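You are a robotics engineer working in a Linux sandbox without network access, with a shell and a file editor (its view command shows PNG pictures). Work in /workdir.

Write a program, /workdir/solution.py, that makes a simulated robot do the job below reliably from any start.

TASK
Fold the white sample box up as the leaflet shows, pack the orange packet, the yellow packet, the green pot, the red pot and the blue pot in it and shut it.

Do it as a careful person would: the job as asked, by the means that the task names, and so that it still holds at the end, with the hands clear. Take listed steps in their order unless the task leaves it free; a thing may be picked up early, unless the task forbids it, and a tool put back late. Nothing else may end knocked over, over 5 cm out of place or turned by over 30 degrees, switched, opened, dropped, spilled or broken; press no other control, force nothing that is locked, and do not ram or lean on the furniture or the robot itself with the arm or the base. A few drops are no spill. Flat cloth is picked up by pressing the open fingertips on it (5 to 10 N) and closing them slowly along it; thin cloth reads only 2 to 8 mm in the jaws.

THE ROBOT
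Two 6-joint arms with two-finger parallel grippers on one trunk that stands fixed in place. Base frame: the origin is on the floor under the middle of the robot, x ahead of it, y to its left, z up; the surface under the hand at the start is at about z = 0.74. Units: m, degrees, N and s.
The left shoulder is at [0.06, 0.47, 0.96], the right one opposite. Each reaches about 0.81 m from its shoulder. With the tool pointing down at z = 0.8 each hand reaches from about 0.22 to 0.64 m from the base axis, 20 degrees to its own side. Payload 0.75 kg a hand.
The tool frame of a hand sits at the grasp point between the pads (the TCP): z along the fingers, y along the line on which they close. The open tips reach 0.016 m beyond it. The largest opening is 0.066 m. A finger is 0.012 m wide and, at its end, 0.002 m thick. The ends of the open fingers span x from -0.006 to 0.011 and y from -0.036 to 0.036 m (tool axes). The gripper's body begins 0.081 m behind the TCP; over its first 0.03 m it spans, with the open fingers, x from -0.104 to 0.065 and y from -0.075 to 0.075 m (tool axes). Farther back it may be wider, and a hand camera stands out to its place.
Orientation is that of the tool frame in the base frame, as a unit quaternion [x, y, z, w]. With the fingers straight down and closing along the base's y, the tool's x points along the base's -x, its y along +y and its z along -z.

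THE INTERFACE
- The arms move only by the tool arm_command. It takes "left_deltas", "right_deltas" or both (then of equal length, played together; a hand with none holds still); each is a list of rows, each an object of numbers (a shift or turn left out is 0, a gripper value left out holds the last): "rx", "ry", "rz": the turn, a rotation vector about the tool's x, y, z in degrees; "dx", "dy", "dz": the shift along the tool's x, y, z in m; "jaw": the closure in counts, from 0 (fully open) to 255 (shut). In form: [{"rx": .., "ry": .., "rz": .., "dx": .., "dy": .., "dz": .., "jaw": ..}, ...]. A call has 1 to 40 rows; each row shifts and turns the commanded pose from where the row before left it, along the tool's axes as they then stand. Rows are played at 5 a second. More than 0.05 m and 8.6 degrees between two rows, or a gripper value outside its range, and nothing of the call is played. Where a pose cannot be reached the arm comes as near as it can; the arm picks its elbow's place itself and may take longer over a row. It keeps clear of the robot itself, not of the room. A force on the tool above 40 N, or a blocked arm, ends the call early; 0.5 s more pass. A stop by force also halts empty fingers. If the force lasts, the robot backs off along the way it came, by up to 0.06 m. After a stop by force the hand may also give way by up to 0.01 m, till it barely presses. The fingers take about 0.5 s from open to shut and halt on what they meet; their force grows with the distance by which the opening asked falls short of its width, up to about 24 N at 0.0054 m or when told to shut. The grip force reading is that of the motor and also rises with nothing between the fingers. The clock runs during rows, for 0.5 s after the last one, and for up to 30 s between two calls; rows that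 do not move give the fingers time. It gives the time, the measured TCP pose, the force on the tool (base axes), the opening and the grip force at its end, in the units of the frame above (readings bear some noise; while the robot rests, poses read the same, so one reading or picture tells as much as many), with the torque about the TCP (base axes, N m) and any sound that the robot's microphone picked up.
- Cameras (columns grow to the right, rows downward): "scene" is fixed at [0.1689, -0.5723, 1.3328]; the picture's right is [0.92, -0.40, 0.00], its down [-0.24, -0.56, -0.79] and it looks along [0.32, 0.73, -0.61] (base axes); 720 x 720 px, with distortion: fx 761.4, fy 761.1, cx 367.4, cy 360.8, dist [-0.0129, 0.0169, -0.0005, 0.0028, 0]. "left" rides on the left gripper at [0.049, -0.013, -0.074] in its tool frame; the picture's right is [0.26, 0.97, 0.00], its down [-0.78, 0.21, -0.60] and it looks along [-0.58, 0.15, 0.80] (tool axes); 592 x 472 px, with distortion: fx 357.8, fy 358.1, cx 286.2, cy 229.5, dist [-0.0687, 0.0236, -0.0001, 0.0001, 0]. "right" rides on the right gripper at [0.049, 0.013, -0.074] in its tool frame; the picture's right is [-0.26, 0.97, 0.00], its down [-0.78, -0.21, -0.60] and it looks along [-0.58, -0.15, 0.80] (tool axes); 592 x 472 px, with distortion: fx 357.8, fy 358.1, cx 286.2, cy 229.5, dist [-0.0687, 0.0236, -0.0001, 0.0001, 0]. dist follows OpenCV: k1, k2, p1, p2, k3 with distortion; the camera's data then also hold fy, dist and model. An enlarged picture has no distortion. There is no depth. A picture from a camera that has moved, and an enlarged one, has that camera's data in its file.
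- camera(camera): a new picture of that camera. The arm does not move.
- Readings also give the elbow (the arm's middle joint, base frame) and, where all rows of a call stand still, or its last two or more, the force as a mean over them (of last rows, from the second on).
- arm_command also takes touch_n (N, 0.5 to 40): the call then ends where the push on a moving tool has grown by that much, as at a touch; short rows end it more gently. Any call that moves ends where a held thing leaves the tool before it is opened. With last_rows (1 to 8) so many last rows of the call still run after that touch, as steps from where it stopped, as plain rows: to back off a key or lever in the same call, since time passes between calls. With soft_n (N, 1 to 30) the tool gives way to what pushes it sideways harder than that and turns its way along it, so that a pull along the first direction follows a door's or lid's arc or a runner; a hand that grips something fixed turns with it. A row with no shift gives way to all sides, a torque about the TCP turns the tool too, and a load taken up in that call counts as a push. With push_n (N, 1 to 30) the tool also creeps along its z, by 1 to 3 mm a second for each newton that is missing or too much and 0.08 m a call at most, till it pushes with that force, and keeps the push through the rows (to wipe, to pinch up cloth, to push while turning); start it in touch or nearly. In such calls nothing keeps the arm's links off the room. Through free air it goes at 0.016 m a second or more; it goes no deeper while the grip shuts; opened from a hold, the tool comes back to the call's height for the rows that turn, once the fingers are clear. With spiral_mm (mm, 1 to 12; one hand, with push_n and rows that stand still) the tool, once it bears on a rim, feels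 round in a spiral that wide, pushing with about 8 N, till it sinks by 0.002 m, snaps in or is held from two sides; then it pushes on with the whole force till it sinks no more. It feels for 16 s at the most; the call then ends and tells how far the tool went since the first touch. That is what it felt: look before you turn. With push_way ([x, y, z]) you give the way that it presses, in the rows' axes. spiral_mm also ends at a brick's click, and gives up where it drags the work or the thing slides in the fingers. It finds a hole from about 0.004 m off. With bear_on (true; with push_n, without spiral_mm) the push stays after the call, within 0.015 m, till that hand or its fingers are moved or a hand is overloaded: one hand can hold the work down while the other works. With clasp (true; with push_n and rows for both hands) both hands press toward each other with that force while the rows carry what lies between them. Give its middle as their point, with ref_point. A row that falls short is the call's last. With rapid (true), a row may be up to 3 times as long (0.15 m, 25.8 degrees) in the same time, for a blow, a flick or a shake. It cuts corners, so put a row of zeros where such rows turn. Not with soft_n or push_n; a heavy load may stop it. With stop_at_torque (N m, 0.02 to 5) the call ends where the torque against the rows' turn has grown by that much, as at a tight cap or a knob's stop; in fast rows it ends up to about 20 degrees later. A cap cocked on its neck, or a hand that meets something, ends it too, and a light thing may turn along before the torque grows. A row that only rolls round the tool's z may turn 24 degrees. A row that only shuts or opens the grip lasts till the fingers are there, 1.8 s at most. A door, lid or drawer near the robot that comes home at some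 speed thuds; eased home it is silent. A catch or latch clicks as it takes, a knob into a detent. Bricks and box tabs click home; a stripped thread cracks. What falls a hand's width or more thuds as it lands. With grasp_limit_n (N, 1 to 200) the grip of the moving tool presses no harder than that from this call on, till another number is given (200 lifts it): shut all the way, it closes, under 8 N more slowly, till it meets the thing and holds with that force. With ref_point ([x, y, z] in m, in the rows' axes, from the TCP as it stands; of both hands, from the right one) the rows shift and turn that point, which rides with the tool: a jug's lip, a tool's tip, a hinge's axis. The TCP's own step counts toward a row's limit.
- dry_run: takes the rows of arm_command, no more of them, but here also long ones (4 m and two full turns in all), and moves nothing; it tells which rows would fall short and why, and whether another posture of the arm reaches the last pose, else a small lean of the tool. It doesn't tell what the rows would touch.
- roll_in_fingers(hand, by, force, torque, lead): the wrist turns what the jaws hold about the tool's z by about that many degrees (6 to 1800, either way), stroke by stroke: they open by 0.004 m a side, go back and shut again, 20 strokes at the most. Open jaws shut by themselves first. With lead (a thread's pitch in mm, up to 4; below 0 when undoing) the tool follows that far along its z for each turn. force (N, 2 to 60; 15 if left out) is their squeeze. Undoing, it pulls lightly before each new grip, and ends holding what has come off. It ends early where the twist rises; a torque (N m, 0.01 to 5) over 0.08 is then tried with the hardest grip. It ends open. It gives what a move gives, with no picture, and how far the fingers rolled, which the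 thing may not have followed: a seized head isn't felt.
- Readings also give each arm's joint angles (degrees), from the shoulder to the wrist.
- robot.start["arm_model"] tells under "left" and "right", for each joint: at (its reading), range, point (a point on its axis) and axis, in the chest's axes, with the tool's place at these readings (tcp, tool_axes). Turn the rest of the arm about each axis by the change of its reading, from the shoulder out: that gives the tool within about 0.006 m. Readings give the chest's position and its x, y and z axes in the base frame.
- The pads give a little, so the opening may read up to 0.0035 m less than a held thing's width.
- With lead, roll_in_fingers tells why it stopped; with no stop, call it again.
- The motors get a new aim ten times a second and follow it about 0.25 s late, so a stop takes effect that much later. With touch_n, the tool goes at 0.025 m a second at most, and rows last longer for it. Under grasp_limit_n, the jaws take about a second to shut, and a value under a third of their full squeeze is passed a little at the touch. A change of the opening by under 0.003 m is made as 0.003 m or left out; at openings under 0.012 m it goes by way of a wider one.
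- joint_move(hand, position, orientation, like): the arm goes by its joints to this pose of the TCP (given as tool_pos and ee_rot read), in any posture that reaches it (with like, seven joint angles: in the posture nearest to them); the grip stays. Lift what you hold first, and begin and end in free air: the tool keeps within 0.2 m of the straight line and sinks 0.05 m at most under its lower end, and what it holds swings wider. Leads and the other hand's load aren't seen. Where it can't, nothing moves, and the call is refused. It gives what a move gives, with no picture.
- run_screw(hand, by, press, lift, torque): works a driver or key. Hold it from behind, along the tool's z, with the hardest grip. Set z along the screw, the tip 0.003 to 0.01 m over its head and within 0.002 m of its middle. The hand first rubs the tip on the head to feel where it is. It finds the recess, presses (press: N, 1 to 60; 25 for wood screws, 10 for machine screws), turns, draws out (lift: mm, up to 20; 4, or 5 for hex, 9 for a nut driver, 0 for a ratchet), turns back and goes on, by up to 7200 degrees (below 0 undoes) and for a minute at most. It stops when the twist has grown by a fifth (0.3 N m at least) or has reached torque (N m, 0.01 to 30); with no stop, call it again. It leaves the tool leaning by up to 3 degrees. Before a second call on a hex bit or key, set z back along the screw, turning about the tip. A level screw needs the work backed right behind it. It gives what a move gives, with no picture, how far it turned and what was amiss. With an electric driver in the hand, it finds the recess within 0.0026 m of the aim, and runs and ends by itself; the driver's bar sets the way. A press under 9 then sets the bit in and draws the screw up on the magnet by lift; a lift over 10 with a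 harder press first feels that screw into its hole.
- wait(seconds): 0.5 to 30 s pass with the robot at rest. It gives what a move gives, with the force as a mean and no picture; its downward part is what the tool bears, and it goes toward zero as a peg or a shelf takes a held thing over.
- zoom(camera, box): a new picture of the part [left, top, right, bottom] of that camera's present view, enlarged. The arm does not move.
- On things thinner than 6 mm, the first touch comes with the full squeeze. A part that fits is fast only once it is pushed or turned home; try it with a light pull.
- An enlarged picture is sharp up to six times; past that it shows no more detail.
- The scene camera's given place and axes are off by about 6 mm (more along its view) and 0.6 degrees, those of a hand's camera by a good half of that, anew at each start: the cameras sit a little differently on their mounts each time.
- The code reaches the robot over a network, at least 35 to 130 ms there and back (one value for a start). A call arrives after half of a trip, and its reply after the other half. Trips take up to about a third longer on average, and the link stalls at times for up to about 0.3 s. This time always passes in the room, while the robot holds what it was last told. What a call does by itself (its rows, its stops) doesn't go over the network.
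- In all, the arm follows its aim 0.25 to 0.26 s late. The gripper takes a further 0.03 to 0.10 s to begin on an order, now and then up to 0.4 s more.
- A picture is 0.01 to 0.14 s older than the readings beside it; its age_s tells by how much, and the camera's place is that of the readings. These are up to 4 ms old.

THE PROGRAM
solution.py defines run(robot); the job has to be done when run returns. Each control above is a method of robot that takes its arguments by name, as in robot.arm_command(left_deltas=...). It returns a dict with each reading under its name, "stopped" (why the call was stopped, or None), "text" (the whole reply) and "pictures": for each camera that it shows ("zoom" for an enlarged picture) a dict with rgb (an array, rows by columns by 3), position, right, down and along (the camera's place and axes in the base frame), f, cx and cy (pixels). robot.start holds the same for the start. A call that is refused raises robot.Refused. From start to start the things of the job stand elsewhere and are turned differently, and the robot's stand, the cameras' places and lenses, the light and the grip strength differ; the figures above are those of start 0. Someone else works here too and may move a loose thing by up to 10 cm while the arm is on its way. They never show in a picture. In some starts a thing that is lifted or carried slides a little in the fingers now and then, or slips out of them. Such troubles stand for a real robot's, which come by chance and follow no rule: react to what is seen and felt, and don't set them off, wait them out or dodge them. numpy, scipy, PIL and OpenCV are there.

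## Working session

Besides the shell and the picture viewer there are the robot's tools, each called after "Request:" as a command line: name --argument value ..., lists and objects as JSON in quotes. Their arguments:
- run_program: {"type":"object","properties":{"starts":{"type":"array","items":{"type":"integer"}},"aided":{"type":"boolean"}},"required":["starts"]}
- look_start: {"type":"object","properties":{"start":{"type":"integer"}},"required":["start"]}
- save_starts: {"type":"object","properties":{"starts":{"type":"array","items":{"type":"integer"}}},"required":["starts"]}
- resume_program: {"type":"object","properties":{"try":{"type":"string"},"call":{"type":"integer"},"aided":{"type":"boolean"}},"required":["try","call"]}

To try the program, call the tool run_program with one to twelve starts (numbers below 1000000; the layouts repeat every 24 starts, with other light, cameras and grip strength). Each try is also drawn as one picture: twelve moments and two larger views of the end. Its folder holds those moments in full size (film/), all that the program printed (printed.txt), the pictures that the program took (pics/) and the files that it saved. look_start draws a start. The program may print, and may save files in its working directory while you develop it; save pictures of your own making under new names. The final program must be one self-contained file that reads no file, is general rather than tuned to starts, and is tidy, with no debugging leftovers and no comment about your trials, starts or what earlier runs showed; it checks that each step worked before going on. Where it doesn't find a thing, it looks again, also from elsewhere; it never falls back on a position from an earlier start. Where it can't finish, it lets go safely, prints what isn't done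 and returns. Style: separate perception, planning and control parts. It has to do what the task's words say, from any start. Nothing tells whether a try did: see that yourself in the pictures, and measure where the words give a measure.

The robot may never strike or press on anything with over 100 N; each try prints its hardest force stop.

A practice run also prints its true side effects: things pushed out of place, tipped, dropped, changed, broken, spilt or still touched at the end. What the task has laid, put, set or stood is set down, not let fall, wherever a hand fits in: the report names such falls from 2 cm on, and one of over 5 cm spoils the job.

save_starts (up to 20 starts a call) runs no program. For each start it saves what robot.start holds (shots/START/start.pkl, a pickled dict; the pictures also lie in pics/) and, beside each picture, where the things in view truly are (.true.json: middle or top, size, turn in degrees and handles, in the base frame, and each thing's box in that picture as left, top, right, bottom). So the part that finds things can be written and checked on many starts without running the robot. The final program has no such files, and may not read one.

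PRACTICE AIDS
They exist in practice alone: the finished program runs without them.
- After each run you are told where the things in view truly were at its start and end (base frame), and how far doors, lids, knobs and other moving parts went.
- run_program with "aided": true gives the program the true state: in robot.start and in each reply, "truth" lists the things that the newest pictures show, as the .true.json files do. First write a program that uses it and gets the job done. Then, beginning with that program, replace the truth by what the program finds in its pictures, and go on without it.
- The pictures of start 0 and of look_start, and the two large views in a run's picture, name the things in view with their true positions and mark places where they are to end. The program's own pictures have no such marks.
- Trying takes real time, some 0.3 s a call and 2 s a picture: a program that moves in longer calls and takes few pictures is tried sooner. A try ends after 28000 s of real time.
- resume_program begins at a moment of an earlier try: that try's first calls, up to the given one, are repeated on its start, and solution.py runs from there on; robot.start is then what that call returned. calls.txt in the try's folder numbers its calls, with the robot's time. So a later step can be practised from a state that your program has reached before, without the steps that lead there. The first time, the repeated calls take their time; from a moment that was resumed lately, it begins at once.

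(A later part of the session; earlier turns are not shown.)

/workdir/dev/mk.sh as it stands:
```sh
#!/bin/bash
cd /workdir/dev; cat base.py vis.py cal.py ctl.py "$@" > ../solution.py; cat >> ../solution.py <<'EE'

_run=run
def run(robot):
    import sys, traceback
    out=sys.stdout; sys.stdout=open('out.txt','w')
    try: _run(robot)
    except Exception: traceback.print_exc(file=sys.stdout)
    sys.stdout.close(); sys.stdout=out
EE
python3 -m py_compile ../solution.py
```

```bash
cd /workdir; cat p/30_see.py p/40_plan.py
```

```text
# =====================================================================================
# Perception
# =====================================================================================

def camera_pose(shot):
    """The pose that a picture gives for its camera: x right, y down, z along the view."""
    u, _, vt = np.linalg.svd(np.column_stack([shot["right"], shot["down"], shot["along"]]))
    return pose(1000 * np.array(shot["position"]), u @ vt)


def sample(image, pixels):
    flat = np.clip(pixels, -10, 2000).reshape(-1, 2).astype(np.float32)
    rows = np.pad(flat, ((0, -len(flat) % 1000 or 1000), (0, 0))).reshape(-1, 1000, 2)
    return cv2.remap(image, rows, None, cv2.INTER_LINEAR).ravel()[:len(flat)].reshape(pixels.shape[:-1])


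def disc(radius):
    return cv2.getStructuringElement(cv2.MORPH_ELLIPSE, (2 * int(radius) + 1,) * 2)


class View:
    """A picture with its camera's pose, balanced so that lit card is white."""

    def __init__(self, shot, where):
        self.shot, self.pose = shot, where
        rgb = cv2.GaussianBlur(shot["rgb"].astype(np.float32), (0, 0), 0.7)
        pale = rgb[rgb.min(2) > 0.7 * rgb.max(2)]
        pale = pale if len(pale) else rgb.reshape(-1, 3)
        self.rgb = rgb / np.median(pale[pale.sum(1) >= np.percentile(pale.sum(1), 75)], axis=0)
        low, high = self.rgb.min(2), self.rgb.max(2) + 1e-3
        self.card = (low - 0.55 * high) / 0.45
        self.white = np.clip((low / high - 0.62) / 0.2, 0, 1)
        robot = cv2.morphologyEx(((high < 0.36) & (low > 0.68 * high)).astype(np.uint8), cv2.MORPH_OPEN, disc(3))
        self.clear = 1 - cv2.dilate(robot, disc(4)).astype(np.float32)

    def project(self, points, where=None):
        local = apply(inv(self.pose if where is None else where), points)
        x, y = (local[..., k] / np.maximum(local[..., 2], 1.0) for k in (0, 1))
        k1, k2, p1, p2, k3 = self.shot.get("dist") or np.zeros(5)
        r2 = np.minimum(x * x + y * y, 2)
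        radial = 1 + r2 * (k1 + r2 * (k2 + r2 * k3))
        x, y = x * radial + 2 * p1 * x * y + p2 * (r2 + 2 * x * x), y * radial + p1 * (r2 + 2 * y * y) + 2 * p2 * x * y
        return np.stack([self.shot["f"] * x + self.shot["cx"], self.shot.get("fy", self.shot["f"]) * y + self.shot["cy"]], -1)

    def ground(self, pixels, height):
        """The points at this height that the pixels show."""
        shot = self.shot
        lens = np.array([[shot["f"], 0, shot["cx"]], [0, shot.get("fy", shot["f"]), shot["cy"]], [0, 0, 1.0]])
        flat = cv2.undistortPoints(np.array(pixels, float).reshape(-1, 1, 2), lens, np.array(shot.get("dist") or np.zeros(5)))[:, 0]
        rays = np.c_[flat, np.ones(len(flat))] @ self.pose[:3, :3].T
        return self.pose[:3, 3] + rays * (height - self.pose[2, 3]) / np.minimum(rays[:, 2:], -1e-3)


# ------------------------------------------------------------------------ finding the box

def make_rims():
    """Rim points of all panels, their normals, their panels' numbers, and which lie on a cut edge."""
    rims = [panel.rim() for panel in PANELS.values()]
    points, normals = np.concatenate(rims).transpose(1, 0, 2)
    cut = np.all([panel.distance(points + normals) > 0 for panel in PANELS.values()], axis=0)
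    return points, normals, np.repeat(np.arange(len(rims)), [len(rim) for rim in rims]), cut


RIM_POINTS, RIM_NORMALS, RIM_PANEL, RIM_CUT = make_rims()


class Edges:
    """The edges of the box's white faces that should stand out in a view: against the table or a brown cut."""

    def __init__(self, box, eye):
        facing = np.array([apply(inv(box.frame(name)), eye)[2] for name in PANELS])[RIM_PANEL]
        self.panel, self.normals = RIM_PANEL, RIM_NORMALS
        self.points = RIM_POINTS + CARD * np.outer(facing > 0, Z) + 0.5 * RIM_NORMALS * ~RIM_CUT[:, None]
        points, normals = self.on(box)
        distance = np.linalg.norm(eye - points, axis=1)
        own = np.arange(len(PANELS))[:, None] == RIM_PANEL
        hidden = np.where(own, np.inf, box.depths(eye, points - 1.5 * normals)).min(0) < 1 - 1 / distance
        on_table = np.isinf(np.where(own, np.inf, box.depths(eye, points + 3.5 * normals)).min(0))
        cut_shows = RIM_CUT & (((eye - points) * normals).sum(1) > 0.4 * distance)
        keep = ~hidden & (on_table | cut_shows) & (np.abs(facing) > 0.08 * distance)
        self.panel, self.points, self.normals = self.panel[keep], self.points[keep], self.normals[keep]

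    def on(self, box):
        frames = np.array([box.frame(name) for name in PANELS])[self.panel]
        turned = np.einsum("nij,knj->kni", frames[:, :3, :3], [self.points, self.normals])
        return turned[0] + frames[:, :3, 3], turned[1]


def across(view, points, normals, along, where=None):
    """Pixels of edge points, and the picture's directions across those edges, out of the white face."""
    pixels = view.project(points, where)
    way = view.project(points + along, where) - pixels
    way = way[..., ::-1] * [1, -1] / (np.linalg.norm(way, axis=-1, keepdims=True) + 1e-9)
    return pixels, way * np.sign(((view.project(points + normals, where) - pixels) * way).sum(-1, keepdims=True))


def edge_ways(view, box, edges, where=None):
    along = np.array([box.frame(name)[:3, 2] for name in PANELS])[edges.panel]
    points, normals = edges.on(box)
    return points, *across(view, points, normals, np.cross(along, normals), where)


def agreement(view, pixels, ways, slack):
    """How well the picture shows white inside these edges and none outside, give or take slack pixels."""
    inside, outside = pixels - (slack + 1) * ways, pixels + slack * ways
    contrast = sample(view.white, inside) - sample(cv2.erode(view.white, disc(slack)), outside)
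    return ((np.maximum(contrast, 0) - 0.45) * sample(view.clear, inside) * sample(view.clear, outside)).sum(-1)


def best_place(views, box, reach, swing, step):
    """The box shifted by up to reach and turned by up to swing to where it suits the views best."""
    shifts = np.arange(-reach, reach + 0.1, step)
    shifts = np.array([(x, y, 0) for x in shifts for y in shifts if np.hypot(x, y) <= reach + step / 2])
    yaws = np.linspace(-swing, swing, 2 * round(2 * swing / step) + 1)
    scores = np.zeros((len(yaws), len(shifts)))
    for view in views:
        edges = Edges(box, view.pose[:3, 3])
        slack = max(2, round(0.7 * step * view.shot["f"] / np.linalg.norm(view.pose[:3, 3] - box.frame()[:3, 3])))
        for k, yaw in enumerate(yaws):
            points, _, ways = (a[::3] for a in edge_ways(view, box.changed(place=box.place + [0, 0, yaw]), edges))
            scores[k] += agreement(view, view.project(points + shifts[:, None]), ways, slack)
    k, n = np.unravel_index(scores.argmax(), scores.shape)
    return box.changed(place=box.place + shifts[n] + [0, 0, yaws[k]])


def suits(view, box, slack=2):
    return agreement(view, *edge_ways(view, box, Edges(box, view.pose[:3, 3]))[1:], slack)


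def best_angles(view, box, spans):
    """The box with each of these creases at the angle within its span that suits the view best."""
    for name, (low, high) in spans.items():
        box = max((box.changed({name: angle}) for angle in np.arange(low, high + 0.1, 2.5)), key=lambda b: suits(view, b))
    return box


def nearest_edges(view, pixels, ways, reach):
    """Where the white really ends, within reach of each pixel: which are found, which could be, and the offsets."""
    steps = np.arange(-reach - 2, reach + 2.01, 0.5)
    lines = pixels[:, None] + steps[:, None] * ways[:, None]
    level = sum(sample(view.card, lines + k * ways[:, None, ::-1] * [1, -1]) for k in (-1.5, 0, 1.5)) / 3
    clear = sample(view.clear, lines) > 0.99
    drop, usable = level[:, :-4] - level[:, 4:], clear[:, :-4] & clear[:, 4:] & (level[:, :-4] > 0.2)
    peak = np.zeros_like(usable)
    peak[:, 1:-1] = (drop[:, 1:-1] >= np.maximum(drop[:, 2:], drop[:, :-2])) & usable[:, 2:] & usable[:, :-2]
    merit = peak * np.minimum(drop / (np.abs(level[:, :-4]) + 0.15), 0.5) * (1 - 0.5 * np.abs(steps[2:-2]) / (reach + 1))
    k, i = np.clip(merit.argmax(1), 1, merit.shape[1] - 2), np.arange(len(pixels))
    fine = 0.25 * (drop[i, k + 1] - drop[i, k - 1]) / (2 * drop[i, k] - drop[i, k + 1] - drop[i, k - 1] + 1e-6)
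    return merit[i, k] > 0.15, clear[:, len(steps) // 2], steps[2:-2][k] + np.clip(fine, -0.5, 0.5)


class Fit:
    """The box and the camera's pose, moved onto the edges in a view as far as the doubt in each allows."""

    def __init__(self, view, box, place_doubt, camera_doubt, angle_doubts, reaches=(8, 5, 3, 2)):
        doubts = np.r_[place_doubt, np.repeat(camera_doubt, 3), list(angle_doubts.values())]

        def state(x):
            x = x * doubts
            angles = {name: box.angles[name] + change for name, change in zip(angle_doubts, x[9:])}
            return box.changed(angles, box.place + x[:3]), view.pose @ twist(x[3:9])

        def misses(x):
            moved, where = state(x)
            return ((view.project(edges.on(moved)[0], where) - targets) * ways).sum(1)

        x = np.zeros(len(doubts))
        for reach in reaches:
            moved, where = state(x)
            edges = Edges(moved, where[:3, 3])
            _, pixels, ways = edge_ways(view, moved, edges, where)
            found, open_to_view, offsets = nearest_edges(view, pixels, ways, reach)
            targets, miss = pixels + offsets[:, None] * ways, -offsets
            J = np.column_stack([(misses(x + 1e-3 * e) - miss) / 1e-3 for e in np.eye(len(x))])
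            for _ in range(4):
                weights = found / (1 + (miss / max(0.6, reach / 4))**2) / 3
                self.information = J.T @ (weights[:, None] * J) + np.eye(len(x))
                step = -np.linalg.solve(self.information, J.T @ (weights * miss) + x)
                x, miss = x + step, miss + J @ step
        self.box, self.pose = state(x)
        self.information /= np.outer(doubts, doubts)
        good = found & (np.abs(miss) < 1.5)
        self.hits, self.share = good.sum(), good.sum() / max(1, open_to_view.sum())
        self.panel_hits = {name: (good[edges.panel == k].sum(), open_to_view[edges.panel == k].sum()) for k, name in enumerate(PANELS)}
        self.debug = (pixels, targets, good, open_to_view)


def track(view, box, spans):
    """Follows the box into a new view from a hand; spans tells which creases may have changed, and how far."""
    box = best_place([view], box, 24, 6, 4)
    box = Fit(view, best_angles(view, box, spans), (6, 6, 2), (0.7, 0.15), dict.fromkeys(spans, 3), (6, 3)).box
    box = best_angles(view, box, spans)
    doubts = {name: 5 if name in spans else 1.5 for name in CREASES if name in spans or abs(box.angles[name]) > 4}
    return Fit(view, box, (4, 4, 1.5), (0.7, 0.15), doubts, (4, 3, 2))



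# =====================================================================================
# Planning
# =====================================================================================

PARK = {"left": pose([330, 400, 1030], pointing_down(-10)), "right": pose([330, -380, 1030], pointing_down(10))}
OWN_SIDE = {"left": 1, "right": -1}
OTHER = {"left": "right", "right": "left"}


def strain(hand, T):
    """How far a pose lies beyond what the arm takes with ease; 0 or less is good."""
    q = inverse(hand, T)
    return max(np.linalg.norm(wrist_offset(hand, T)) - 580, 3 * np.max(JOINT_RANGE[:, 0] + 4 - q), 3 * np.max(q - JOINT_RANGE[:, 1] + 4))


class Straddle:
    """Tool poses with the fingers on both sides of a crease, in that crease's axes."""

    def __init__(self, hand, crease, along, lean):
        self.crease, self.along = crease, along
        self.outer = 1 if crease[0, 0] * OWN_SIDE[hand] + 0.5 * crease[1, 0] > 0 else -1
        self.lean = lean

    def axes(self, roll):
        return turn(Y, -roll) @ turn(X, self.lean) @ pointing_down(-90 * self.outer)

    def at(self, finger, out, up, roll, width):
        """finger: +1 places the outer fingertip, -1 the inner one, 0 the point between them."""
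        corner = 5 * abs(sin(self.lean)) * np.array([-sin(roll), 0, cos(roll)])
        return self.crease @ tool_at(np.array([out, self.along, up]) + corner, self.axes(roll), fingertip(finger * self.outer, width))

    def holding(self, radius, roll):
        return self.at(0, -radius * sin(roll), CARD / 2 + radius * cos(roll), roll, 0)
```

```bash
cd /workdir; cat p/50_ctl.py p/90_dev.py p/mk.sh
```

```text
# =====================================================================================
# Control
# =====================================================================================

JOINT_FRICTION = np.array([0.08, 0.62, 0.42, 0.12, 0.15, 0.10])  # lag of each joint, degrees
JOINT_SAG = np.array([0.0, -0.45, -0.2, 0.1, 0.1, -0.1])
JOINT_STIFFNESS = np.array([62, 250, 180, 45, 70, 15]) * 1000.0  # N mm / rad
ROW_TIME, ROWS_PER_CALL = 0.2, 40


class Setback(Exception):
    """A step did not go as planned."""


class To:
    """A waypoint of one hand: pose, finger opening and push (a number pushes down); what is left out stays."""

    def __init__(self, pose=None, width=None, push=None, rows=1):
        self.pose, self.width, self.rows = pose, width, rows
        self.push = -push * Z if np.isscalar(push) else push


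def pause(seconds):
    return To(rows=max(1, round(seconds / ROW_TIME)))


class Arm:
    """One arm's errors of reading and of following, and the rows that make up for them."""

    def __init__(self, hand, reply):
        self.hand = hand
        self.errors = np.zeros(15)  # joint offsets, camera mount twist, base shift
        self.trim, self.nudge, self.drag = JOINT_SAG.copy(), np.zeros(6), np.zeros(6)
        self.push = np.zeros(3)
        self.read(reply)
        self.width = self.opening
        self.goal, self.goal_joints = self.pose, self.joints
        self.sent = self.target = self.reading

    def read(self, reply):
        rotation = Rotation.from_quat(reply[self.hand + "_ee_rot"]).as_matrix()
        self.reading = pose(1000 * np.array(reply[self.hand + "_tool_pos"]), rotation)
        self.joints = inverse(self.hand, self.reading)
        self.opening = 1000 * reply[self.hand + "_grip_width"]
        self.grip = reply[self.hand + "_grasp_force"]
        self.force = np.array(reply[self.hand + "_contact_force"])

    @property
    def pose(self):
        return true_pose(self.hand, self.joints, self.errors)

    def order(self, goal):
        """The pose to command, so that the tool truly comes to the goal and pushes as asked."""
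        q = inverse(self.hand, pose(-self.errors[12:]) @ goal) - self.errors[:6]
        step = wrap(q - self.goal_joints)
        self.nudge *= np.exp(-np.abs(step[:3]).max() / 3)
        self.drag = np.clip(self.drag + step / 0.12, -1, 1)
        self.goal, self.goal_joints = goal, q
        bend = np.degrees(self.push @ jacobian(self.hand, q) / JOINT_STIFFNESS) if self.push.any() else np.zeros(6)
        self.drag = np.where(np.abs(bend) > 1.5 * JOINT_FRICTION, np.sign(bend), self.drag)
        return forward(self.hand, q + self.trim + self.nudge + JOINT_FRICTION * self.drag + bend)

    def aim(self, goal, width, push, moved):
        """The order and the jaw value of the next row."""
        if moved:
            self.push = push
            self.target = self.order(goal)
        if width is None:
            return self.target, {}
        self.width = width
        return self.target, {"jaw": int(round(np.clip(255 * (1 - width / OPEN), 0, 255)))}

    def row(self, target, jaw):
        step = twist_of(inv(self.sent) @ target)
        if np.abs(step).max() < 1e-3:
            return jaw or {"dx": 0.0}
        step *= min(1.0, 49 / (np.linalg.norm(step[:3]) + 1e-9), 8.5 / (np.linalg.norm(step[3:]) + 1e-9))
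        self.sent = self.sent @ twist(step)
        return dict(zip(("dx", "dy", "dz", "rx", "ry", "rz"), map(float, step / [1000, 1000, 1000, 1, 1, 1]))) | jaw

    def correct(self):
        """Takes the remaining position error into the next orders."""
        error = np.zeros(6)
        reach = jacobian(self.hand, self.goal_joints)[:, :3]
        error[:3] = np.degrees(np.linalg.solve(reach.T @ reach + 400 * np.eye(3), reach.T @ self.miss()))
        error = np.clip(error, -1.5, 1.5)
        self.trim += 0.4 * error
        self.nudge = 0.4 * error + 0.6 * self.nudge
        self.drag = np.clip(self.drag + error / 0.25, -1, 1)

    def bearing_down(self, reading):
        """The push with which a hand that stands on something comes to this upward force reading."""
        return self.push - np.clip(reading - self.force[2], -12, 10) * Z

    def miss(self):
        return self.goal[:3, 3] - self.pose[:3, 3]

    def restart(self):
        """After a call that ended early, the robot goes on from where the tool stands."""
        self.push, self.goal_joints = np.zeros(3), self.joints
        self.sent = self.target = self.order(self.pose)


def true_pose(hand, joints, errors):
    return pose(errors[12:]) @ forward(hand, joints + errors[:6])


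class Body:
    """Plays waypoints on both arms and takes pictures."""

    def __init__(self, robot):
        self.robot = robot
        self.arms = {hand: Arm(hand, robot.start) for hand in HANDS}
        self.reply, self.calls = robot.start, 0

    def __getitem__(self, hand):
        return self.arms[hand]

    def call(self, name, **arguments):
        self.reply = getattr(self.robot, name)(**arguments)
        self.calls += 1
        for arm in self.arms.values():
            if arm.hand + "_tool_pos" in self.reply:
                arm.read(self.reply)
        return self.reply

    def move(self, speed=150.0, swing=35.0, grip=None, carrying=False, **ways):
        """Each hand follows its list of waypoints; the n-th ones of both are reached together."""
        ways = {hand: [w if isinstance(w, To) else To(w) for w in way] for hand, way in ways.items()}
        rows = {hand: [] for hand in ways}
        for points in itertools.zip_longest(*ways.values(), fillvalue=To()):
            count = max(self.rows_for(self[hand], to, speed, swing) for hand, to in zip(ways, points))
            for hand, to in zip(ways, points):
                rows[hand] += self.rows_to(self[hand], to, count)
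        if any(jaw for r in rows.values() for _, jaw in r):  # the arm follows a row later than the fingers do
            rows = {hand: list(zip([t for t, _ in r] + [r[-1][0]], [{}] + [jaw for _, jaw in r])) for hand, r in rows.items()}
        self.play(rows, carrying, {} if grip is None else {"grasp_limit_n": grip})

    def play(self, rows, carrying, options):
        """Sends the rows. When the robot drops its orders at a lost hold, they are taken up again."""
        while any(rows.values()):
            before = {hand: self[hand].force for hand in HANDS}
            part = {hand + "_deltas": [self[hand].row(*row) for row in r[:ROWS_PER_CALL]] for hand, r in rows.items()}
            reply = self.call("arm_command", **part, **options)
            debug_reply(self)
            stop = reply["stopped"] or ""
            lost = "left the tool" in stop and not carrying
            if (stop and not lost) or "out of reach" in reply["text"]:
                for arm in self.arms.values():
                    arm.restart()
                raise Setback(stop or "a pose was out of reach")
            played = int(re.search(r"\d+", stop).group()) if lost else ROWS_PER_CALL
            slack = any(np.linalg.norm(self[hand].force - before[hand]) > 12 for hand in HANDS if hand not in rows)
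            rows = {hand: r[played:] for hand, r in rows.items()}
            if lost or slack:
                print('   REANCHOR',lost,slack)
                count = max(2, *map(len, rows.values()))
                for hand, arm in self.arms.items():
                    arm.sent = arm.reading
                    rows[hand] = (rows.get(hand, []) + [(arm.target, {})] * count)[:count]

    @staticmethod
    def rows_for(arm, to, speed, swing):
        if to.pose is None:
            return to.rows
        step = twist_of(inv(arm.goal) @ to.pose)
        seconds = max(np.linalg.norm(step[:3]) / speed, np.linalg.norm(step[3:]) / swing)
        return max(to.rows, int(np.ceil(seconds / ROW_TIME - 1e-6)))

    @staticmethod
    def rows_to(arm, to, count):
        start, width, push = arm.goal, arm.width, arm.push
        moved = to.pose is not None or to.push is not None
        rows = []
        for share in np.arange(1, count + 1) / count:
            rows.append(arm.aim(start if to.pose is None else blend(start, to.pose, share),
                                None if to.width is None else width + share * (to.width - width),
                                push if to.push is None else push + share * (to.push - push), moved))
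        return rows

    def settle(self, hand, tolerance=1.5, tries=4):
        """Works a hand that hangs free onto its goal against sag and friction."""
        arm = self[hand]
        for _ in range(tries):
            if np.linalg.norm(arm.miss()) < tolerance:
                break
            arm.correct()
            self.move(**{hand: [arm.goal, To()]})

    def insist(self, hand, limit, directions=np.eye(3), tolerance=1.0, tries=4):
        """Pushes harder, up to a limit, till a hand that meets resistance is at its goal in these directions."""
        arm = self[hand]
        for _ in range(tries):
            miss = directions @ arm.miss()
            if np.linalg.norm(miss) < tolerance:
                return True
            J = directions @ jacobian(hand, arm.goal_joints)
            push = arm.push + np.linalg.solve(J / JOINT_STIFFNESS @ J.T, miss) @ directions
            self.move(**{hand: [To(push=push * min(1.0, limit / np.linalg.norm(push)), rows=2), To()]})
        return np.linalg.norm(directions @ arm.miss()) < tolerance

    def bear_down(self, hand, reading):
        """Changes the downward push of a hand that stands on something till the force reads as asked."""
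        arm = self[hand]
        if abs(arm.force[2] - reading) > 2:
            self.move(**{hand: [To(push=arm.bearing_down(reading)), To()]})

    def anchor(self, hand):
        """Gives the order of a hand in free air anew, as an absolute pose."""
        arm = self[hand]
        self.call("joint_move", hand=hand, position=(arm.target[:3, 3] / 1000).tolist(),
                  orientation=Rotation.from_matrix(arm.target[:3, :3]).as_quat().tolist())
        arm.sent = arm.target

    def wait(self, seconds):
        self.call("wait", seconds=seconds)

import pickle, json, os, sys, time
np.set_printoptions(suppress=True,linewidth=200,precision=2)
TN={'left side':'far side','right side':'near side','left front ear':'far front ear','right front ear':'near front ear','left back ear':'far back ear','right back ear':'near back ear','lid flap':'flap','left lid wing':'far wing','right lid wing':'near wing'}
SHORT={'far side':'SF','near side':'SN','far front ear':'EFF','near front ear':'ENF','far back ear':'EFB','near back ear':'ENB','front wall':'FW','wall top':'WT','inner wall':'IW','back wall':'BW','lid':'LID','flap':'FL','far wing':'WF','near wing':'WN'}
LOG=open('joints.txt','w',buffering=1)
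def debug_reply(b):
    for h in HANDS:
        a=b[h]
        if not b.reply['stopped']: LOG.write(' '.join('%.4f'%v for v in np.r_[OWN_SIDE[h],a.joints,inverse(h,a.sent),a.force,b.reply[h+'_wrist_torque']])+'\n')
    extra=[l for l in b.reply['text'].split('\n') if not l.startswith(('t:','left_','right_','chest')) and 'joints allow' not in l]
    if extra: print('   TEXT',b.calls,[e[:260] for e in extra])
def true_parts(reply):
    return {TN.get(t['name'][17:],t['name'][17:]) or 'floor':t for t in reply.get('truth') or [] if t['name'].startswith('white sample box') and 'inside' not in t['name']}
def true_box(reply,prior):
    P=true_parts(reply); box=prior.changed({k:t['now'] for k,t in P.items() if 'now' in t})
    if 'floor' not in P: return box
    f=P['floor']; p0=np.array([f['centre'][0]*1000,f['centre'][1]*1000,wrap(f['yaw']-180)])
    PV={'lid':(0,-129.5),'flap':(0,-282.5),'front wall':(0,81.5),'back wall':(0,-81.5),'wall top':(0,129.6),'inner wall':(0,136.4),'far side':(101.5,0),'near side':(-101.5,0)}
    def res(p):
        b=box.changed(place=p); out=[p-p0]
        for k,uv in PV.items():
            if k in P: out.append(apply(b.frame(k),[*uv,1.5])[:2]-np.array(P[k]['pivot'][:2])*1000)
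        return np.concatenate(out)
    return box.changed(place=least_squares(res,p0).x)
def angles_text(reply):
    P=true_parts(reply); f=P.get('floor')
    return ' '.join('%s=%.0f'%(SHORT[k],t['now']) for k,t in P.items() if 'now' in t and abs(t['now'])>1.2)+(' @%.0f,%.0f,%.0f,%.0f'%(f['centre'][0]*1000,f['centre'][1]*1000,f['centre'][2]*1000-740,wrap(f['yaw']-180))+(' tilt%d'%f['tilt'] if f['tilt'] else '') if f else '')
def say(b,tag,h,F=None,side=0):
    a=b[h]; F=np.eye(4) if F is None else F; R=F[:3,:3].T
    print('%-10s'%tag,h[0],'tip',apply(inv(F)@a.pose,fingertip(side,a.opening)).round(1),'miss',(R@a.miss()).round(0),'F',(R@a.force).round(0),'w%.1f g%.0f'%(a.opening,a.grip),angles_text(b.reply))
def save_state(obj,name,calls):
    pickle.dump(obj,open(name+'.pkl','wb')); print('saved',name,'call',calls)

def old_calibration(b):
    st=pickle.load(open('/workdir/runs/006_start6/cal.pkl','rb'))
    for h in HANDS:
        x=st['x'][h]; a=b[h]; a.errors=np.r_[x[:6],x[6:9]*1000,np.degrees(x[9:12]),x[12:15]*1000]
        a.goal,a.goal_joints=a.pose,a.joints
    b.calls=31
def dump(b,box,name='end'):
    pickle.dump(dict(arms={h:b[h].__dict__ for h in HANDS},calls=b.calls,place=box.place,angles=box.angles,extra=getattr(b,'extra',None)),open(name+'.pkl','wb')); print('SAVED',name,'call',b.calls)
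def undump(robot,run,name='end'):
    import glob
    st=pickle.load(open(glob.glob('/workdir/runs/%s*/%s.pkl'%(run,name))[0],'rb')); b=Body(robot)
    for h in HANDS:
        b[h].__dict__.update(st['arms'][h]); b[h].target=st['arms'][h].get('target',b[h].sent)
    b.calls=st['calls']; b.extra=st.get('extra'); return b,Box(st['place'],st['angles'])
NS=[0]
def snap(b,name,cam,box=None,at=(0,0,20),half=170,keep=True):
    if cam=='scene':
        if not hasattr(b,'sc'): b.sc=b.call('camera',camera='scene')['pictures']['scene']
        sc=b.sc; d=apply(box.frame(),at)-1000*np.array(sc['position']); z=d@sc['along']; u=sc['f']*(d@sc['right'])/z+sc['cx']; v=sc['f']*(d@sc['down'])/z+sc['cy']; r=half*sc['f']/z
        p=b.call('zoom',camera='scene',box=[int(k) for k in np.clip([u-r,v-r,u+r,v+r],0,720)])['pictures']['zoom']
    else: p=b.call('camera',camera=cam)['pictures'][cam]
    NS[0]+=1; cv2.imwrite('s%03d_%s_%s.jpg'%(NS[0],name,cam),p['rgb'][:,:,::-1])
    if keep and cam!='scene':
        pickle.dump(dict(shot=p,hand=cam,reading=b[cam].reading,errors=b[cam].errors,truth=b.reply.get('truth'),box=None if box is None else (box.place,box.angles)),open('v%03d_%s.pkl'%(NS[0],name),'wb'))
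def full(b,tag=''):
    b.call('camera',camera='scene'); t=angles_text(b.reply); print(tag,'scene:',t)
#!/bin/bash
cd /workdir/p; cat [1-8]*.py 90_dev.py "$@" > ../solution.py; cat >> ../solution.py <<'EE'

_run=run
def run(robot):
    import sys, traceback
    out=sys.stdout; sys.stdout=open('out.txt','w',buffering=1)
    try: _run(robot)
    except Exception: traceback.print_exc(file=sys.stdout,limit=-4)
    sys.stdout.close(); sys.stdout=out
EE
python3 -m py_compile ../solution.py
```

```bash
cd /workdir; cat x/common.py
```

```text
def relook(b,box,hand,name='l'):
    snap(b,name,hand,box); return true_box(b.reply,box)
def above(b,box,hand,at,name='l',z=170):
    R=pointing_down(-90*OWN_SIDE[hand],10,-90*OWN_SIDE[hand]); p=apply(box.frame(),[*at,z])+[0,OWN_SIDE[hand]*110,0]
    b.anchor(hand); travel(b,hand,pose(p,R),OPEN); return relook(b,box,hand,name)
def fold_pass(b,hand,box,name,along,lean,goal=None,hold=10,top=54,th=None):
    a=b[hand]; d=PANELS[name].depth; th=box.angles[name] if th is None else th; S=Straddle(hand,box.crease(name),along,lean); C=S.crease
    mv=lambda *way,**k: b.move(**{hand:list(way)},**k)
    tell=lambda t,f=-1: say(b,t,hand,C,f*S.outer)
    where=lambda f: apply(inv(C)@a.pose,fingertip(f*S.outer,a.opening))
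    brace=lambda s,n=19: C[:3,:3]@[-s,0,-n]
    def hover(inner,r0,w):
        travel(b,hand,S.at(-1,inner,75,r0,w),w); mv(S.at(-1,inner,13+d*sin(th),r0,w),To()); b.settle(hand); mv(S.at(-1,inner,9,r0,w),speed=60)
    def let_go(inner,r):
        k=a.width=a.opening; inner=where(-1)[0]
        mv(To(S.at(-1,inner,3,r-2,k+4),k+4,push=12),To(S.at(-1,inner,5,r-10,OPEN),OPEN,push=0,rows=3),S.at(-1,inner,70,5,OPEN)); tell('away')
    print(name,'%.0f'%th)
    if th<7:
        w=min(OPEN,d+(5.5 if name=='inner wall' else 22)); gap=7; inner=d+gap-w
        def levels():
            A,B=where(1),where(-1); return A[2],B[2]-3,np.degrees(np.arctan2(A[2]-B[2],A[0]-B[0]))
        hover(inner,1,w)
        mv(S.at(-1,inner,3,1,w),To(push=brace(3,17),rows=3),To(),speed=25); b.bear_down(hand,28); _,eB,rB=levels(); tell('B')
        mv(S.at(-1,inner,3,-2.6,w),To(S.at(1,inner+w,0,-6,w),rows=2),To(),swing=10); eA,_,rA=levels(); tell('A')
        r0=np.degrees(np.arctan2(eA-eB-3,w))-(rB-1)+0.1
        print('  eB %.2f rB %.2f eA %.2f rA %.2f r0 %.2f'%(eB,rB,eA,rA,r0))
        mv(To(S.at(-1,inner,3,r0,w),rows=2),To(),swing=10); print('  ',np.round(levels(),2))
        mv(To(S.at(-1,inner,3,r0,w-gap),w-gap-7,rows=4),pause(.4),grip=12); tell('pinch'); print('  ',np.round(levels(),2))
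        k=a.opening
        mv(To(S.at(-1,inner,3,2,k),k-8,push=a.bearing_down(22),rows=2),*[S.at(-1,inner,3,r,k) for r in (6,10,14)],swing=20); tell('roll14')
        k=a.opening
        mv(*[To(S.at(-1,inner,3,r,k),push=a.bearing_down(24)) for r in ((20,28) if name=='inner wall' else (19,24))],swing=20,grip=9); tell('roll24')
        b.wait(3); let_go(inner,24)
    elif th<32:
        reach=d*cos(th); w=min(OPEN,reach+24); inner=reach+5-w; r0=-1
        hover(inner,r0,w)
        mv(S.at(-1,inner,3,r0,w),To(push=brace(2,17),rows=3),To(),speed=25); b.bear_down(hand,28); mv(To(S.at(-1,inner,3,r0,w-6),w-14,rows=4),To(),speed=25,grip=9); tell('pinch')
        for rolls,g in (((5,10,15,20),9),((26,32),7),((39,46),5)):
            k=a.opening
            mv(*[To(S.at(-1,inner,3,r,k),max(k-10,8),push=a.bearing_down(23)) for r in rolls],swing=20,grip=g); tell('roll%d'%rolls[-1])
        b.wait(4); let_go(inner,46)
    else:
        inner=-9; w=min(OPEN,max(30,d*cos(th)+18))
        hover(inner,0,w)
        mv(S.at(-1,inner,3,0,w),To(push=brace(3),rows=3),To(S.at(-1,inner,3,5,14),14,rows=int(w/5)),To(),speed=25,grip=12); tell('close')
        if a.opening>19: let_go(inner,10); return
        h=where(-1)[0]+8
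        mv(To(S.at(0,h,7,5,14),14,push=0,rows=4),S.at(0,h,23,0,0),To(width=0),pause(.6),speed=40,grip=20); tell('face',0)
        if a.opening<1: raise Setback('missed')
        h=where(0)[0]; S.crease=C@pose([h,0,0])
        mv(*[S.holding(22,r) for r in np.linspace(0,top,7)],swing=25); tell('over',0)
        b.wait(hold); tell('held',0)
        mv(*[S.holding(22,r) for r in np.linspace(top,-5,7)])
        if goal is not None:
            S.crease=goal.crease(name); mv(S.holding(22,-5),To(),speed=60,swing=12); b.settle(hand); C=S.crease; tell('moved',0)
        mv(To(width=30,rows=2),S.holding(80,-5),grip=200); tell('away',0)
def fold_flat(b,hand,box,name,along,lean,goal=None,**k):
    for n in range(4):
        if box.angles[name]>72: break
        fold_pass(b,hand,box,name,along,lean,goal,**k)
        c=apply(inv(box.frame())@box.crease(name),[-40,0,0]); box=above(b,box,hand,c[:2])
    if box.angles[name]<72: raise Setback(name)
    return box
def give(hand,q):
    J=jacobian(hand,q); return J/JOINT_STIFFNESS@J.T
def pin(b,hand,box,at,lean=20,force=20,width=OPEN,yaw=None):
    R=pointing_down(box.place[2]+(90*OWN_SIDE[hand] if yaw is None else yaw),lean,box.place[2]-90*OWN_SIDE[hand]); P=lambda z:tool_at(apply(box.frame(),[*at,z]),R)
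    print('pin strain',round(strain(hand,P(3))),inverse(hand,P(3)).round())
    travel(b,hand,P(120),width); b.move(**{hand:[P(14),To()]}); b.settle(hand)
    b.move(**{hand:[P(4.5),To(push=force,rows=3)]},speed=30); say(b,'pin',hand,box.frame())
def unpin(b,hand):
    b.move(**{hand:[To(push=0,rows=2),pose([0,0,90])@b[hand].goal]})
def ear(b,hand,box,name,lean=8,r=46,z=13,top=138,hold=10,w=18,flip=1):
    a=b[hand]; mv=lambda *way,**k: b.move(**{hand:list(way)},**k)
    side=PANELS[name].parent; m=np.sign(PANELS[name].hinge[0]); e=PANELS[name].outward[1]; F=box.frame()
    radial=lambda th: np.array([-m*sin(th),e*cos(th),0]); normal=lambda th: np.array([-m*cos(th),-e*sin(th),0])
    def P(th,z=z,w=w,c=1.5):
        follow=min(th,top-12,134); R=F[:3,:3]@pointing_down(bearing(-flip*radial(follow)),lean,-90*OWN_SIDE[hand])
        s=-np.sign(R[:,1]@F[:3,:3]@normal(follow))
        return tool_at(apply(F,np.array([m*103,e*78.2,z+14*sin(th)*0.17])+r*radial(th)-c*normal(th)),R,fingertip(s,w))
    print(name,'strain',[round(strain(hand,P(t))) for t in (0,90,top)],[inverse(hand,P(t))[5].round() for t in (0,90,top)])
    th0=max(0,box.angles[name])
    c0=13+48*cos(box.angles[side]); travel(b,hand,P(th0,85,44,c0),44); mv(P(th0,58,44,c0),To()); b.settle(hand); mv(P(th0,z,44,c0),To(P(th0,c=6),w),To(),speed=80); say(b,'start',hand,F)
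    mv(*[P(t) for t in np.arange(th0+10,top,14)],P(top),To(),speed=50); say(b,'top',hand,F)
    b.wait(hold)
    mv(*[P(t) for t in np.linspace(top,85,4)],To(P(85,z,30,14),30),P(85,85,30,14),speed=90); say(b,'away',hand,F)
def two(box,hand,B,A,u=0,sign=1):
    """tool pose and width with the inner fingertip at B and the outer one at A: (out, up) from the front crease"""
    d=np.subtract(A,B); S=Straddle(hand,box.crease('front wall'),-u,0); S.outer=sign
    w=np.hypot(*d); return To(S.at(-1,B[0],B[1],bearing(d),w),w)
def pin_floor(b,box,v=-15,lean=40,force=20):
    hand='right'; R=box.frame()[:3,:3]@pointing_down(0,lean,90); P=lambda z:tool_at(apply(box.frame(),[0,v,z]),R)
    print('pin strain',round(strain(hand,P(3))),inverse(hand,P(3)).round())
    travel(b,hand,P(120),0); b.move(**{hand:[P(16),To()]}); b.settle(hand)
    b.move(**{hand:[P(5),To(push=force,rows=3)]},speed=30); say(b,'pin',hand,box.frame())
def chain(fw,wt,iw,d,off=0.0):
    e=lambda t: np.array([cos(t),sin(t)])
    return np.array([0,1.5])+48.1*e(fw)+6.8*e(fw+wt)+d*e(fw+wt+iw)+off*e(fw+wt+iw-90)
def nudge(b,hand,box,name,along):
    S=Straddle(hand,box.crease(name),along,0); mv=lambda *way,**k: b.move(**{hand:list(way)},**k); w=40
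    travel(b,hand,S.at(1,26,80,0,w),w); mv(S.at(1,26,55,0,w),To()); b.settle(hand)
    mv(S.at(1,24,32,0,w),S.at(1,-1,32,0,w),To(),speed=40); say(b,'nudge',hand,S.crease,S.outer)
    mv(S.at(1,18,34,0,w),S.at(1,22,80,0,w),speed=50); say(b,'away',hand,S.crease,S.outer)
def travel(b,hand,goal,width=None):
    if width is None: b.anchor(hand)
    start=b[hand].goal; q0,q1=inverse(hand,start),inverse(hand,goal)
    n=int(np.ceil(max(np.abs(q1-q0).max()/60,1)))
    way=[To(pose(start[:3,3]*(1-s)+goal[:3,3]*s,forward(hand,q0+s*(q1-q0))[:3,:3])) for s in np.arange(1,n)/n]
    b.move(**{hand:way+[To(goal,width)]},speed=220,swing=42,grip=200)
def press_over(b,hand,box,name,along,lean,target,roll=42,inner=-23):
    a=b[hand]; d=PANELS[name].depth; th=box.angles[name]; S=Straddle(hand,box.crease(name),along,lean); C=S.crease
    mv=lambda *way,**k: b.move(**{hand:list(way)},**k); tell=lambda t,f=-1: say(b,t,hand,C,f*S.outer)
    w=min(OPEN,max(d*cos(th)-inner+14,40)); inner=max(inner,d*cos(th)+5-w)
    travel(b,hand,S.at(-1,inner,75,0,w),w); mv(S.at(-1,inner,12+d*sin(th),0,w),To()); b.settle(hand); mv(S.at(-1,inner,10,0,w),To(),speed=80); b.settle(hand)
    mv(S.at(-1,inner,3,0,w),To(push=15,rows=3),To(S.at(-1,inner,3,4,8-inner),8-inner,rows=int(w/6)),To(),speed=25,grip=24); tell('close')
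    def width(th,roll,inner):
        n=np.array([sin(th),-cos(th)]); return (1.5-n@[inner,2.5])/(n@[cos(roll),sin(roll)])
    mv(*[To(S.at(-1,inner,3,r,k),k) for r,k in ((16,6-inner),(29,5-inner),(roll,3-inner))],To(),swing=20); tell('rolled')
    at=apply(inv(C)@a.pose,fingertip(-S.outer,a.opening))[0]
    k=width(target,roll,inner); mv(To(S.at(-1,inner,3,roll,k),k,push=a.bearing_down(24),rows=4),pause(.6)); tell('to%d w%.1f'%(target,k))
    b.wait(2); tell('held')
    mv(To(push=6),To(S.at(-1,inner,3.5,roll-8,34),34,rows=5),To(S.at(-1,inner,5,12,46),46,push=0,rows=4),S.at(-1,inner,70,5,46)); tell('away')
def easy(hand,box,name,along=0,rolls=(-6,46)):
    cost=lambda l: max(0,15+max(strain(hand,Straddle(hand,box.crease(name),along,l).at(-1,-20,3,r,50)) for r in rolls))+0.2*abs(l)
    l=min(range(-24,25,4),key=cost); print('lean',name,hand,l,round(cost(l))); return l
def precrease(b,box,h='left'):
    mv=lambda *way,**k: b.move(left=list(way),**k)
    S=Straddle(h,box.crease('front wall'),0,0); C=S.crease; w=24; r0=-42
    A=lambda o,u,r=r0: S.at(1,o,u,r,w)
    H=lambda *k,d=25: S.at(0,*chain(*k,d),sum(k)-90,0)
    travel(b,h,A(116,90),w)
    mv(A(112,14),To()); b.settle(h); mv(A(104,7),A(84,7),A(74,12),A(*chain(10,26,5,23,1.5)),To(),speed=40); say(b,'under',h,C,S.outer)
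    mv(To(H(16,27,5),0,rows=4),pause(.6),grip=24); say(b,'pinch',h,C,0)
    if b[h].opening<1: raise Setback('missed')
    mv(*[H(fw,28,6) for fw in (30,45,60,75)],pause(1),swing=25,speed=80); say(b,'up',h,C,0)
    mv(*[H(*k) for k in ((62,40,9),(48,55,12),(36,72,15),(26,90,16))],pause(2),swing=25,speed=60); say(b,'bend',h,C,0)
    mv(H(40,50,3),To(width=30,rows=2),H(40,50,3,d=80),To(),speed=70,grip=200); say(b,'away',h,C,0)
def roll_in(b,box,h='left'):
    mv=lambda *way,**k: b.move(left=list(way),**k)
    S=Straddle(h,box.crease('front wall'),0,0); C=S.crease; tell=lambda t: say(b,t,h,C,-S.outer)
    fw,wt,iw=[box.angles[k] for k in ('front wall','wall top','inner wall')]
    P=lambda o,u: S.at(-1,o,u,-45,51)
    B=lambda fw,wt,iw,d=33,off=3.5: P(*chain(fw,wt,iw,d,off))
    mv(To(B(fw,wt,iw,75,30),51),B(fw,wt,iw,33,18),To()); b.settle(h)
    mv(B(fw+3,wt+2,iw+1),B(56,58,3,28),P(-4,72),To(),speed=60); tell('push')
    for way in (((-10,66,2),(-13,60,5),(-14,55,7),(-14,52,9)),((-14,56,3),(-14,52,9),(-14,55,4))):
        mv(*[To(P(o,u),push=f,rows=3) for o,u,f in way],To(),speed=30); tell('press')
    for Bp,Ap,f,ins in (((-24,55),(5.7,21),2,0),((-31,55),(2.3,21),2,1),((-31,50),(2.3,21),6,0),((-31,42),(2.3,21),7,1),((-30,32),(3,19),6,0),((-30,21),(4,14),5,0)):
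        t=two(box,h,Bp,Ap); t.push=b[h].push*[1,1,0]-f*Z; t.rows=2
        mv(t,To(),speed=30)
        if ins: b.insist(h,12,C[:3,:2].T,tries=2,tolerance=1.5)
        tell('%d,%d'%Bp)
    for k in range(3):
        mv(To(S.at(1,4,10,0,33),33,push=0,rows=3),To(),speed=30); b.insist(h,14,tries=3,tolerance=2); tell('low')
        mv(*[To(S.at(1,1.5,10,0,max(w,9)),w,rows=3) for w in (24,18,12,0)],pause(.6),grip=200); tell('squeeze')
        if b[h].opening<11: break
    mv(To(width=30,push=0,rows=3),pause(.4),S.at(0,-3.5,75,0,0)); tell('away'); b.anchor(h)
def press_top(b,box,h='left'):
    C=box.crease('front wall'); R=box.frame()[:3,:3]@pointing_down(-90,0,0); P=lambda z: tool_at(apply(C,[-5,0,z]),R)
    mv=lambda *way,**k: b.move(left=list(way),**k)
    travel(b,h,P(80),10); mv(P(62),To()); b.settle(h); mv(P(53),To(P(51),push=18,rows=6),pause(.4),speed=30); say(b,'down',h,C)
    mv(To(push=0,rows=2),P(90)); say(b,'away',h,C)
def fold_up(b,hand,box,name,along,want):
    lean=easy(hand,box,name,along); target=want/0.65+(23 if name.startswith('near') else 14)
    for n in range(5):
        th=box.angles[name]
        if th>want-3: break
        if th>60: target+=(want-th)/0.65
        if th<32: fold_pass(b,hand,box,name,along,lean)
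        else: press_over(b,hand,box,name,along,lean,min(target,172),inner=-26 if PANELS[name].depth<45 else -23)
        c=apply(inv(box.frame())@box.crease(name),[-40,0,0]); box=above(b,box,hand,c[:2])
    return box
def pin_front_floor(b,box,v=36,lean=20):
    F=box.frame(); R=F[:3,:3]@pointing_down(90,lean,-90); P=lambda z: tool_at(apply(F,[0,v,z]),R)
    print('pin',round(strain('left',P(3))),inverse('left',P(3)).round())
    travel(b,'left',P(120),0); b.move(left=[P(16),To()]); b.settle('left'); b.move(left=[P(5),To(push=18,rows=3),To()],speed=30); say(b,'pin','left',F)
def on_lid(box,bw,lid,s,off=0,lean=55,u=0):
    F=box.changed({'back wall':bw,'lid':lid}).frame('lid'); R=box.frame()[:3,:3]@pointing_down(90,lean,90)
    return tool_at(apply(F,[u,-129.5-s,-off]),R,np.array([-1.,0,16]))
```

```bash
cd /workdir; for f in x/e19.py x/e20.py x/e21.py x/e22.py x/e23.py dev/tv.py; do echo "#### $f"; cat $f; done
```

```text
#### x/e19.py
def run(robot):
    b,box=undump(robot,'055','sides')
    pin(b,'left',box,(0,110),yaw=90)
    ear(b,'right',box,'far back ear',lean=20,top=152,hold=2,w=9,z=16,r=47)
    ear(b,'right',box,'near back ear',top=152,hold=2,w=9,z=16,r=47); box=above(b,box,'right',(0,-100))
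    unpin(b,'left'); travel(b,'left',PARK['left'])
    pin(b,'right',box,(0,-130)); box=above(b,box,'left',(0,0))
    ear(b,'left',box,'far front ear',top=136,hold=2,w=9,z=16,r=50); ear(b,'left',box,'near front ear',top=136,hold=2,w=9,z=16,r=50)
    unpin(b,'right'); travel(b,'right',PARK['right']); box=above(b,box,'left',(0,100)); dump(b,box,'ears'); snap(b,'end','scene',box,(0,0,30),half=220)
#### x/e20.py
def run(robot):
    b,box=undump(robot,'056','ears')
    PANELS['wall top'].depth=53.8
    fold_pass(b,'left',box,'wall top',0,0); box=above(b,box,'left',(0,100))
    fold_pass(b,'left',box,'wall top',0,0,th=8); box=above(b,box,'left',(0,100)); print(angles_text(b.reply))
    pin_floor(b,box,v=-45); precrease(b,box); box=relook(b,box,'left'); dump(b,box,'creased')
    roll_in(b,box); box=true_box(b.reply,box); press_top(b,box); unpin(b,'right'); b.anchor('right'); travel(b,'right',PARK['right']); box=above(b,box,'left',(0,60)); dump(b,box)
#### x/e21.py
def run(robot):
    b,box=undump(robot,'058','front')
    travel(b,'left',PARK['left']); h='right'; box=above(b,box,h,(0,-200))
    for name,want in (('near wing',90),('far wing',90),('flap',80)):
        box=fold_up(b,h,box,name,0,want)
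    dump(b,box,'wings')
#### x/e22.py
def run(robot):
    b,box=undump(robot,'061','wings'); h='right'; mv=lambda *way,**k: b.move(right=list(way),**k); F=box.frame(); fl=box.angles['flap']
    R=F[:3,:3]@pointing_down(-90,42,-90); L=lambda v,z,x=-1.: tool_at(apply(F,[0,v,z]),R,np.array([x,0,16]))
    travel(b,'left',L(100,130),40); b.move(left=[L(78,64,8),To()]); b.settle('left'); b.move(left=[L(78,53,8),To(L(78,51,8),push=18,rows=3),To()],speed=30); say(b,'pin','left',F)
    ear(b,'right',box,'far back ear',lean=20,top=163,hold=2,w=9,z=16,r=47)
    ear(b,'right',box,'near back ear',top=163,hold=2,w=9,z=16,r=47); box=above(b,box,'right',(0,-100)); F=box.frame(); dump(b,box,'ready')
    def H(bw,fl=fl,r=24):
        F=box.changed({'back wall':bw}).crease('flap'); return Straddle(h,F,-50,24).holding(r,fl-90)
    op=lambda t: fl-min(t*.7,42)
    top=max(t for t in range(50,76,5) if strain(h,H(t,op(t)))<5)
    travel(b,h,H(0,r=80),30); mv(H(0,r=50),To()); b.settle(h); mv(H(0),To(width=0),pause(.6),grip=20,speed=60); say(b,'pinch',h,box.frame())
    mv(*[H(t,op(t)) for t in np.linspace(10,top,7)],pause(1),speed=80); say(b,'lift%d'%top,h,box.frame()); full(b)
    mv(H(50,fl-15),H(28,fl),To(width=30,rows=2),H(28,fl,r=80),speed=80,grip=200); say(b,'away',h,box.frame()); snap(b,'l','left',box); print('    ',angles_text(b.reply))
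    R2=F[:3,:3]@pointing_down(90,55,90); P=lambda v,z: tool_at(apply(F,[0,v,z]),R2,np.array([-1.,0,16]))
    travel(b,h,P(-315,200),50); mv(P(-315,70),P(-285,40),P(-245,28),To()); say(b,'under',h,F)
    mv(*[on_lid(box,*k,120) for k in ((25,0),(45,2),(60,5),(75,8),(90,12))],To(),speed=80); say(b,'90',h,F); snap(b,'l','left',box); print('    ',angles_text(b.reply))
    for k in ((25,110,0,55),(40,92,0,50),(50,78,0,46),(60,68,0,42),(67,62,0,40)):
        mv(on_lid(box,90,*k),To(),speed=40); say(b,'%d'%k[0],h,F); snap(b,'l','left',box,keep=True); print('    ',angles_text(b.reply))
    b.insist(h,10,tries=2); say(b,'67',h,F); snap(b,'mid','scene',box,(0,0,40),half=200); dump(b,box,'ajar')
    b.move(left=[To(push=0,rows=2),L(84,56,8),L(104,66),L(100,77),To()],speed=60); b.settle('left'); snap(b,'l','left',box); print('    ',angles_text(b.reply))
    b.move(left=[L(66,77),To()],speed=30); say(b,'push','left',F); snap(b,'l','left',box); print('    ',angles_text(b.reply))
    b.move(left=[L(67,64),To()],right=[on_lid(box,90,80,60,0,40),To()],speed=20); b.insist(h,14,tries=2); say(b,'80',h,F); say(b,'80','left',F);  snap(b,'l','left',box); print('    ',angles_text(b.reply))
    b.move(left=[L(100,72),To()],speed=60);  snap(b,'l','left',box); print('    ',angles_text(b.reply))
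    mv(To(on_lid(box,90,90,60,0,40),push=18,rows=6),To(),speed=20); say(b,'90',h,F);  snap(b,'l','left',box); print('    ',angles_text(b.reply)); dump(b,box,'down')
    mv(To(push=0,rows=2),on_lid(box,90,90,60,60,40),To(),speed=40); snap(b,'l','left',box); print('    ',angles_text(b.reply)); full(b)
    snap(b,'end','scene',box,(0,0,40),half=200)
#### x/e23.py
def run(robot):
    b,box=undump(robot,'064','lifted'); h='right'; mv=lambda *way,**k: b.move(right=list(way),**k); F=box.frame(); fl=box.angles['flap']
    R=F[:3,:3]@pointing_down(-90,42,-90); L=lambda v,z,x=-1.: tool_at(apply(F,[0,v,z]),R,np.array([x,0,16]))
    b.move(left=[To(push=0,rows=2),pose([0,40,170])@b['left'].goal]); b.anchor('left'); travel(b,'left',pose([0,60,60])@L(100,130),40); travel(b,'left',L(100,130),40); b.move(left=[L(78,64,8),To()]); b.settle('left'); b.move(left=[L(78,53,8),To(L(78,51,8),push=18,rows=3),To()],speed=30); say(b,'pin','left',F)
    R2=F[:3,:3]@pointing_down(90,55,90); P=lambda v,z: tool_at(apply(F,[0,v,z]),R2,np.array([-1.,0,16]))
    travel(b,h,P(-315,200),50); mv(P(-315,70),P(-285,40),P(-245,28),To()); say(b,'under',h,F)
    mv(*[on_lid(box,*k,120) for k in ((25,0),(45,2),(60,5),(75,8),(90,12))],To(),speed=80); say(b,'90',h,F); snap(b,'l','left',box); print('    ',angles_text(b.reply))
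    mv(on_lid(box,90,25,110,0,55),on_lid(box,90,40,92,0,50),on_lid(box,90,52,76,0,46),To(),speed=50); say(b,'52',h,F); dump(b,box,'ajar')
    def see(t):
        snap(b,t,'left',box); say(b,t,h,F); say(b,t,'left',F)
    b.move(left=[To(push=0,rows=2),L(84,56,8),L(112,66,8),To()],speed=60); see('left')
    R=F[:3,:3]@pointing_down(-90,36,-90); L=lambda v,z: tool_at(apply(F,[0,v,z]),R,np.array([-6.,0,16]))
    b.move(left=[L(105,80),To()],right=[on_lid(box,90,60,68,0,42),on_lid(box,90,67,62,0,40),To()],speed=40); b.settle('left'); b.insist(h,10,tries=2); see('67')
    b.move(left=[L(66,80),To()],speed=30); b.insist('left',8,tries=2); see('push')
    for lid,v,z in ((74,67,69),(81,68,65)):
        b.move(left=[L(v,z),To()],right=[on_lid(box,90,lid,60,0,40),To()],speed=20); b.insist(h,14,tries=2); see('%d'%lid)
    b.move(left=[To(L(100,75),push=0),To()],speed=60); see('back')
    mv(To(on_lid(box,90,90,60,0,40),push=18,rows=6),To(),speed=20); see('90'); dump(b,box,'down')
    mv(To(push=0,rows=2),on_lid(box,90,90,60,60,40),To(),speed=40); see('free'); full(b)
    snap(b,'end','scene',box,(0,0,40),half=200)
#### dev/tv.py
import sys,glob,pickle,time
for f in ('10_geom','20_box','30_see','40_plan'): exec(open('/workdir/p/%s.py'%f).read())
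src=open('/workdir/p/50_ctl.py').read(); exec(src)
exec(open('/workdir/p/90_dev.py').read().replace("LOG=open('joints.txt','w',buffering=1)",""))
def load(f):
    d=pickle.load(open(f,'rb')); h=d['hand']; q=inverse(h,d['reading'])
    C=true_pose(h,q,d['errors'])@inv(d['reading'])@camera_pose(d['shot'])@twist(d['errors'][6:12])
    return View(d['shot'],C),true_box(d,Box(*d['box'])),Box(*d['box']),true_parts(d)
def draw(view,fit):
    im=cv2.resize(view.shot['rgb'][:,:,::-1],None,fx=1.3,fy=1.3); px,tg,good,op=fit.debug
    for p,g,o in zip(px,good,op):
        if o: cv2.circle(im,np.int32(p*1.3+.65),1,(0,200,0) if g else (0,0,255),-1)
    return im
if __name__=='__main__':
    rng=np.random.default_rng(0); ims=[]
    for f in sorted(sum((glob.glob('/workdir/runs/%s*/v*_l_*.pkl'%r)+glob.glob('/workdir/runs/%s*/v*_l.pkl'%r) for r in sys.argv[1].split(',')),[])):
        view,tb,prior,P=load(f)
        ch=[k for k in CREASES if abs(tb.angles[k]-prior.angles[k])>4]
        t=time.time(); F=track(view,prior.changed(place=prior.place+rng.normal(size=3)*[6,6,1.5]),{k:(-5,110) for k in ch})
        print(f[14:17],f[-11:-4],'%.1fs'%(time.time()-t),F.hits,'%.2f'%F.share,(F.box.place-tb.place).round(1),' '.join('%s%s=%.0f%+.1f'%('*'*(k in ch),SHORT[k],tb.angles[k],F.box.angles[k]-tb.angles[k]) for k in CREASES if k in ch or (k in P and abs(F.box.angles[k]-tb.angles[k])>2)))
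        ims.append(draw(view,F))
    if len(sys.argv)>2: cv2.imwrite('/workdir/a.jpg',np.hstack([ims[int(k)] for k in sys.argv[2].split(',')]))
```

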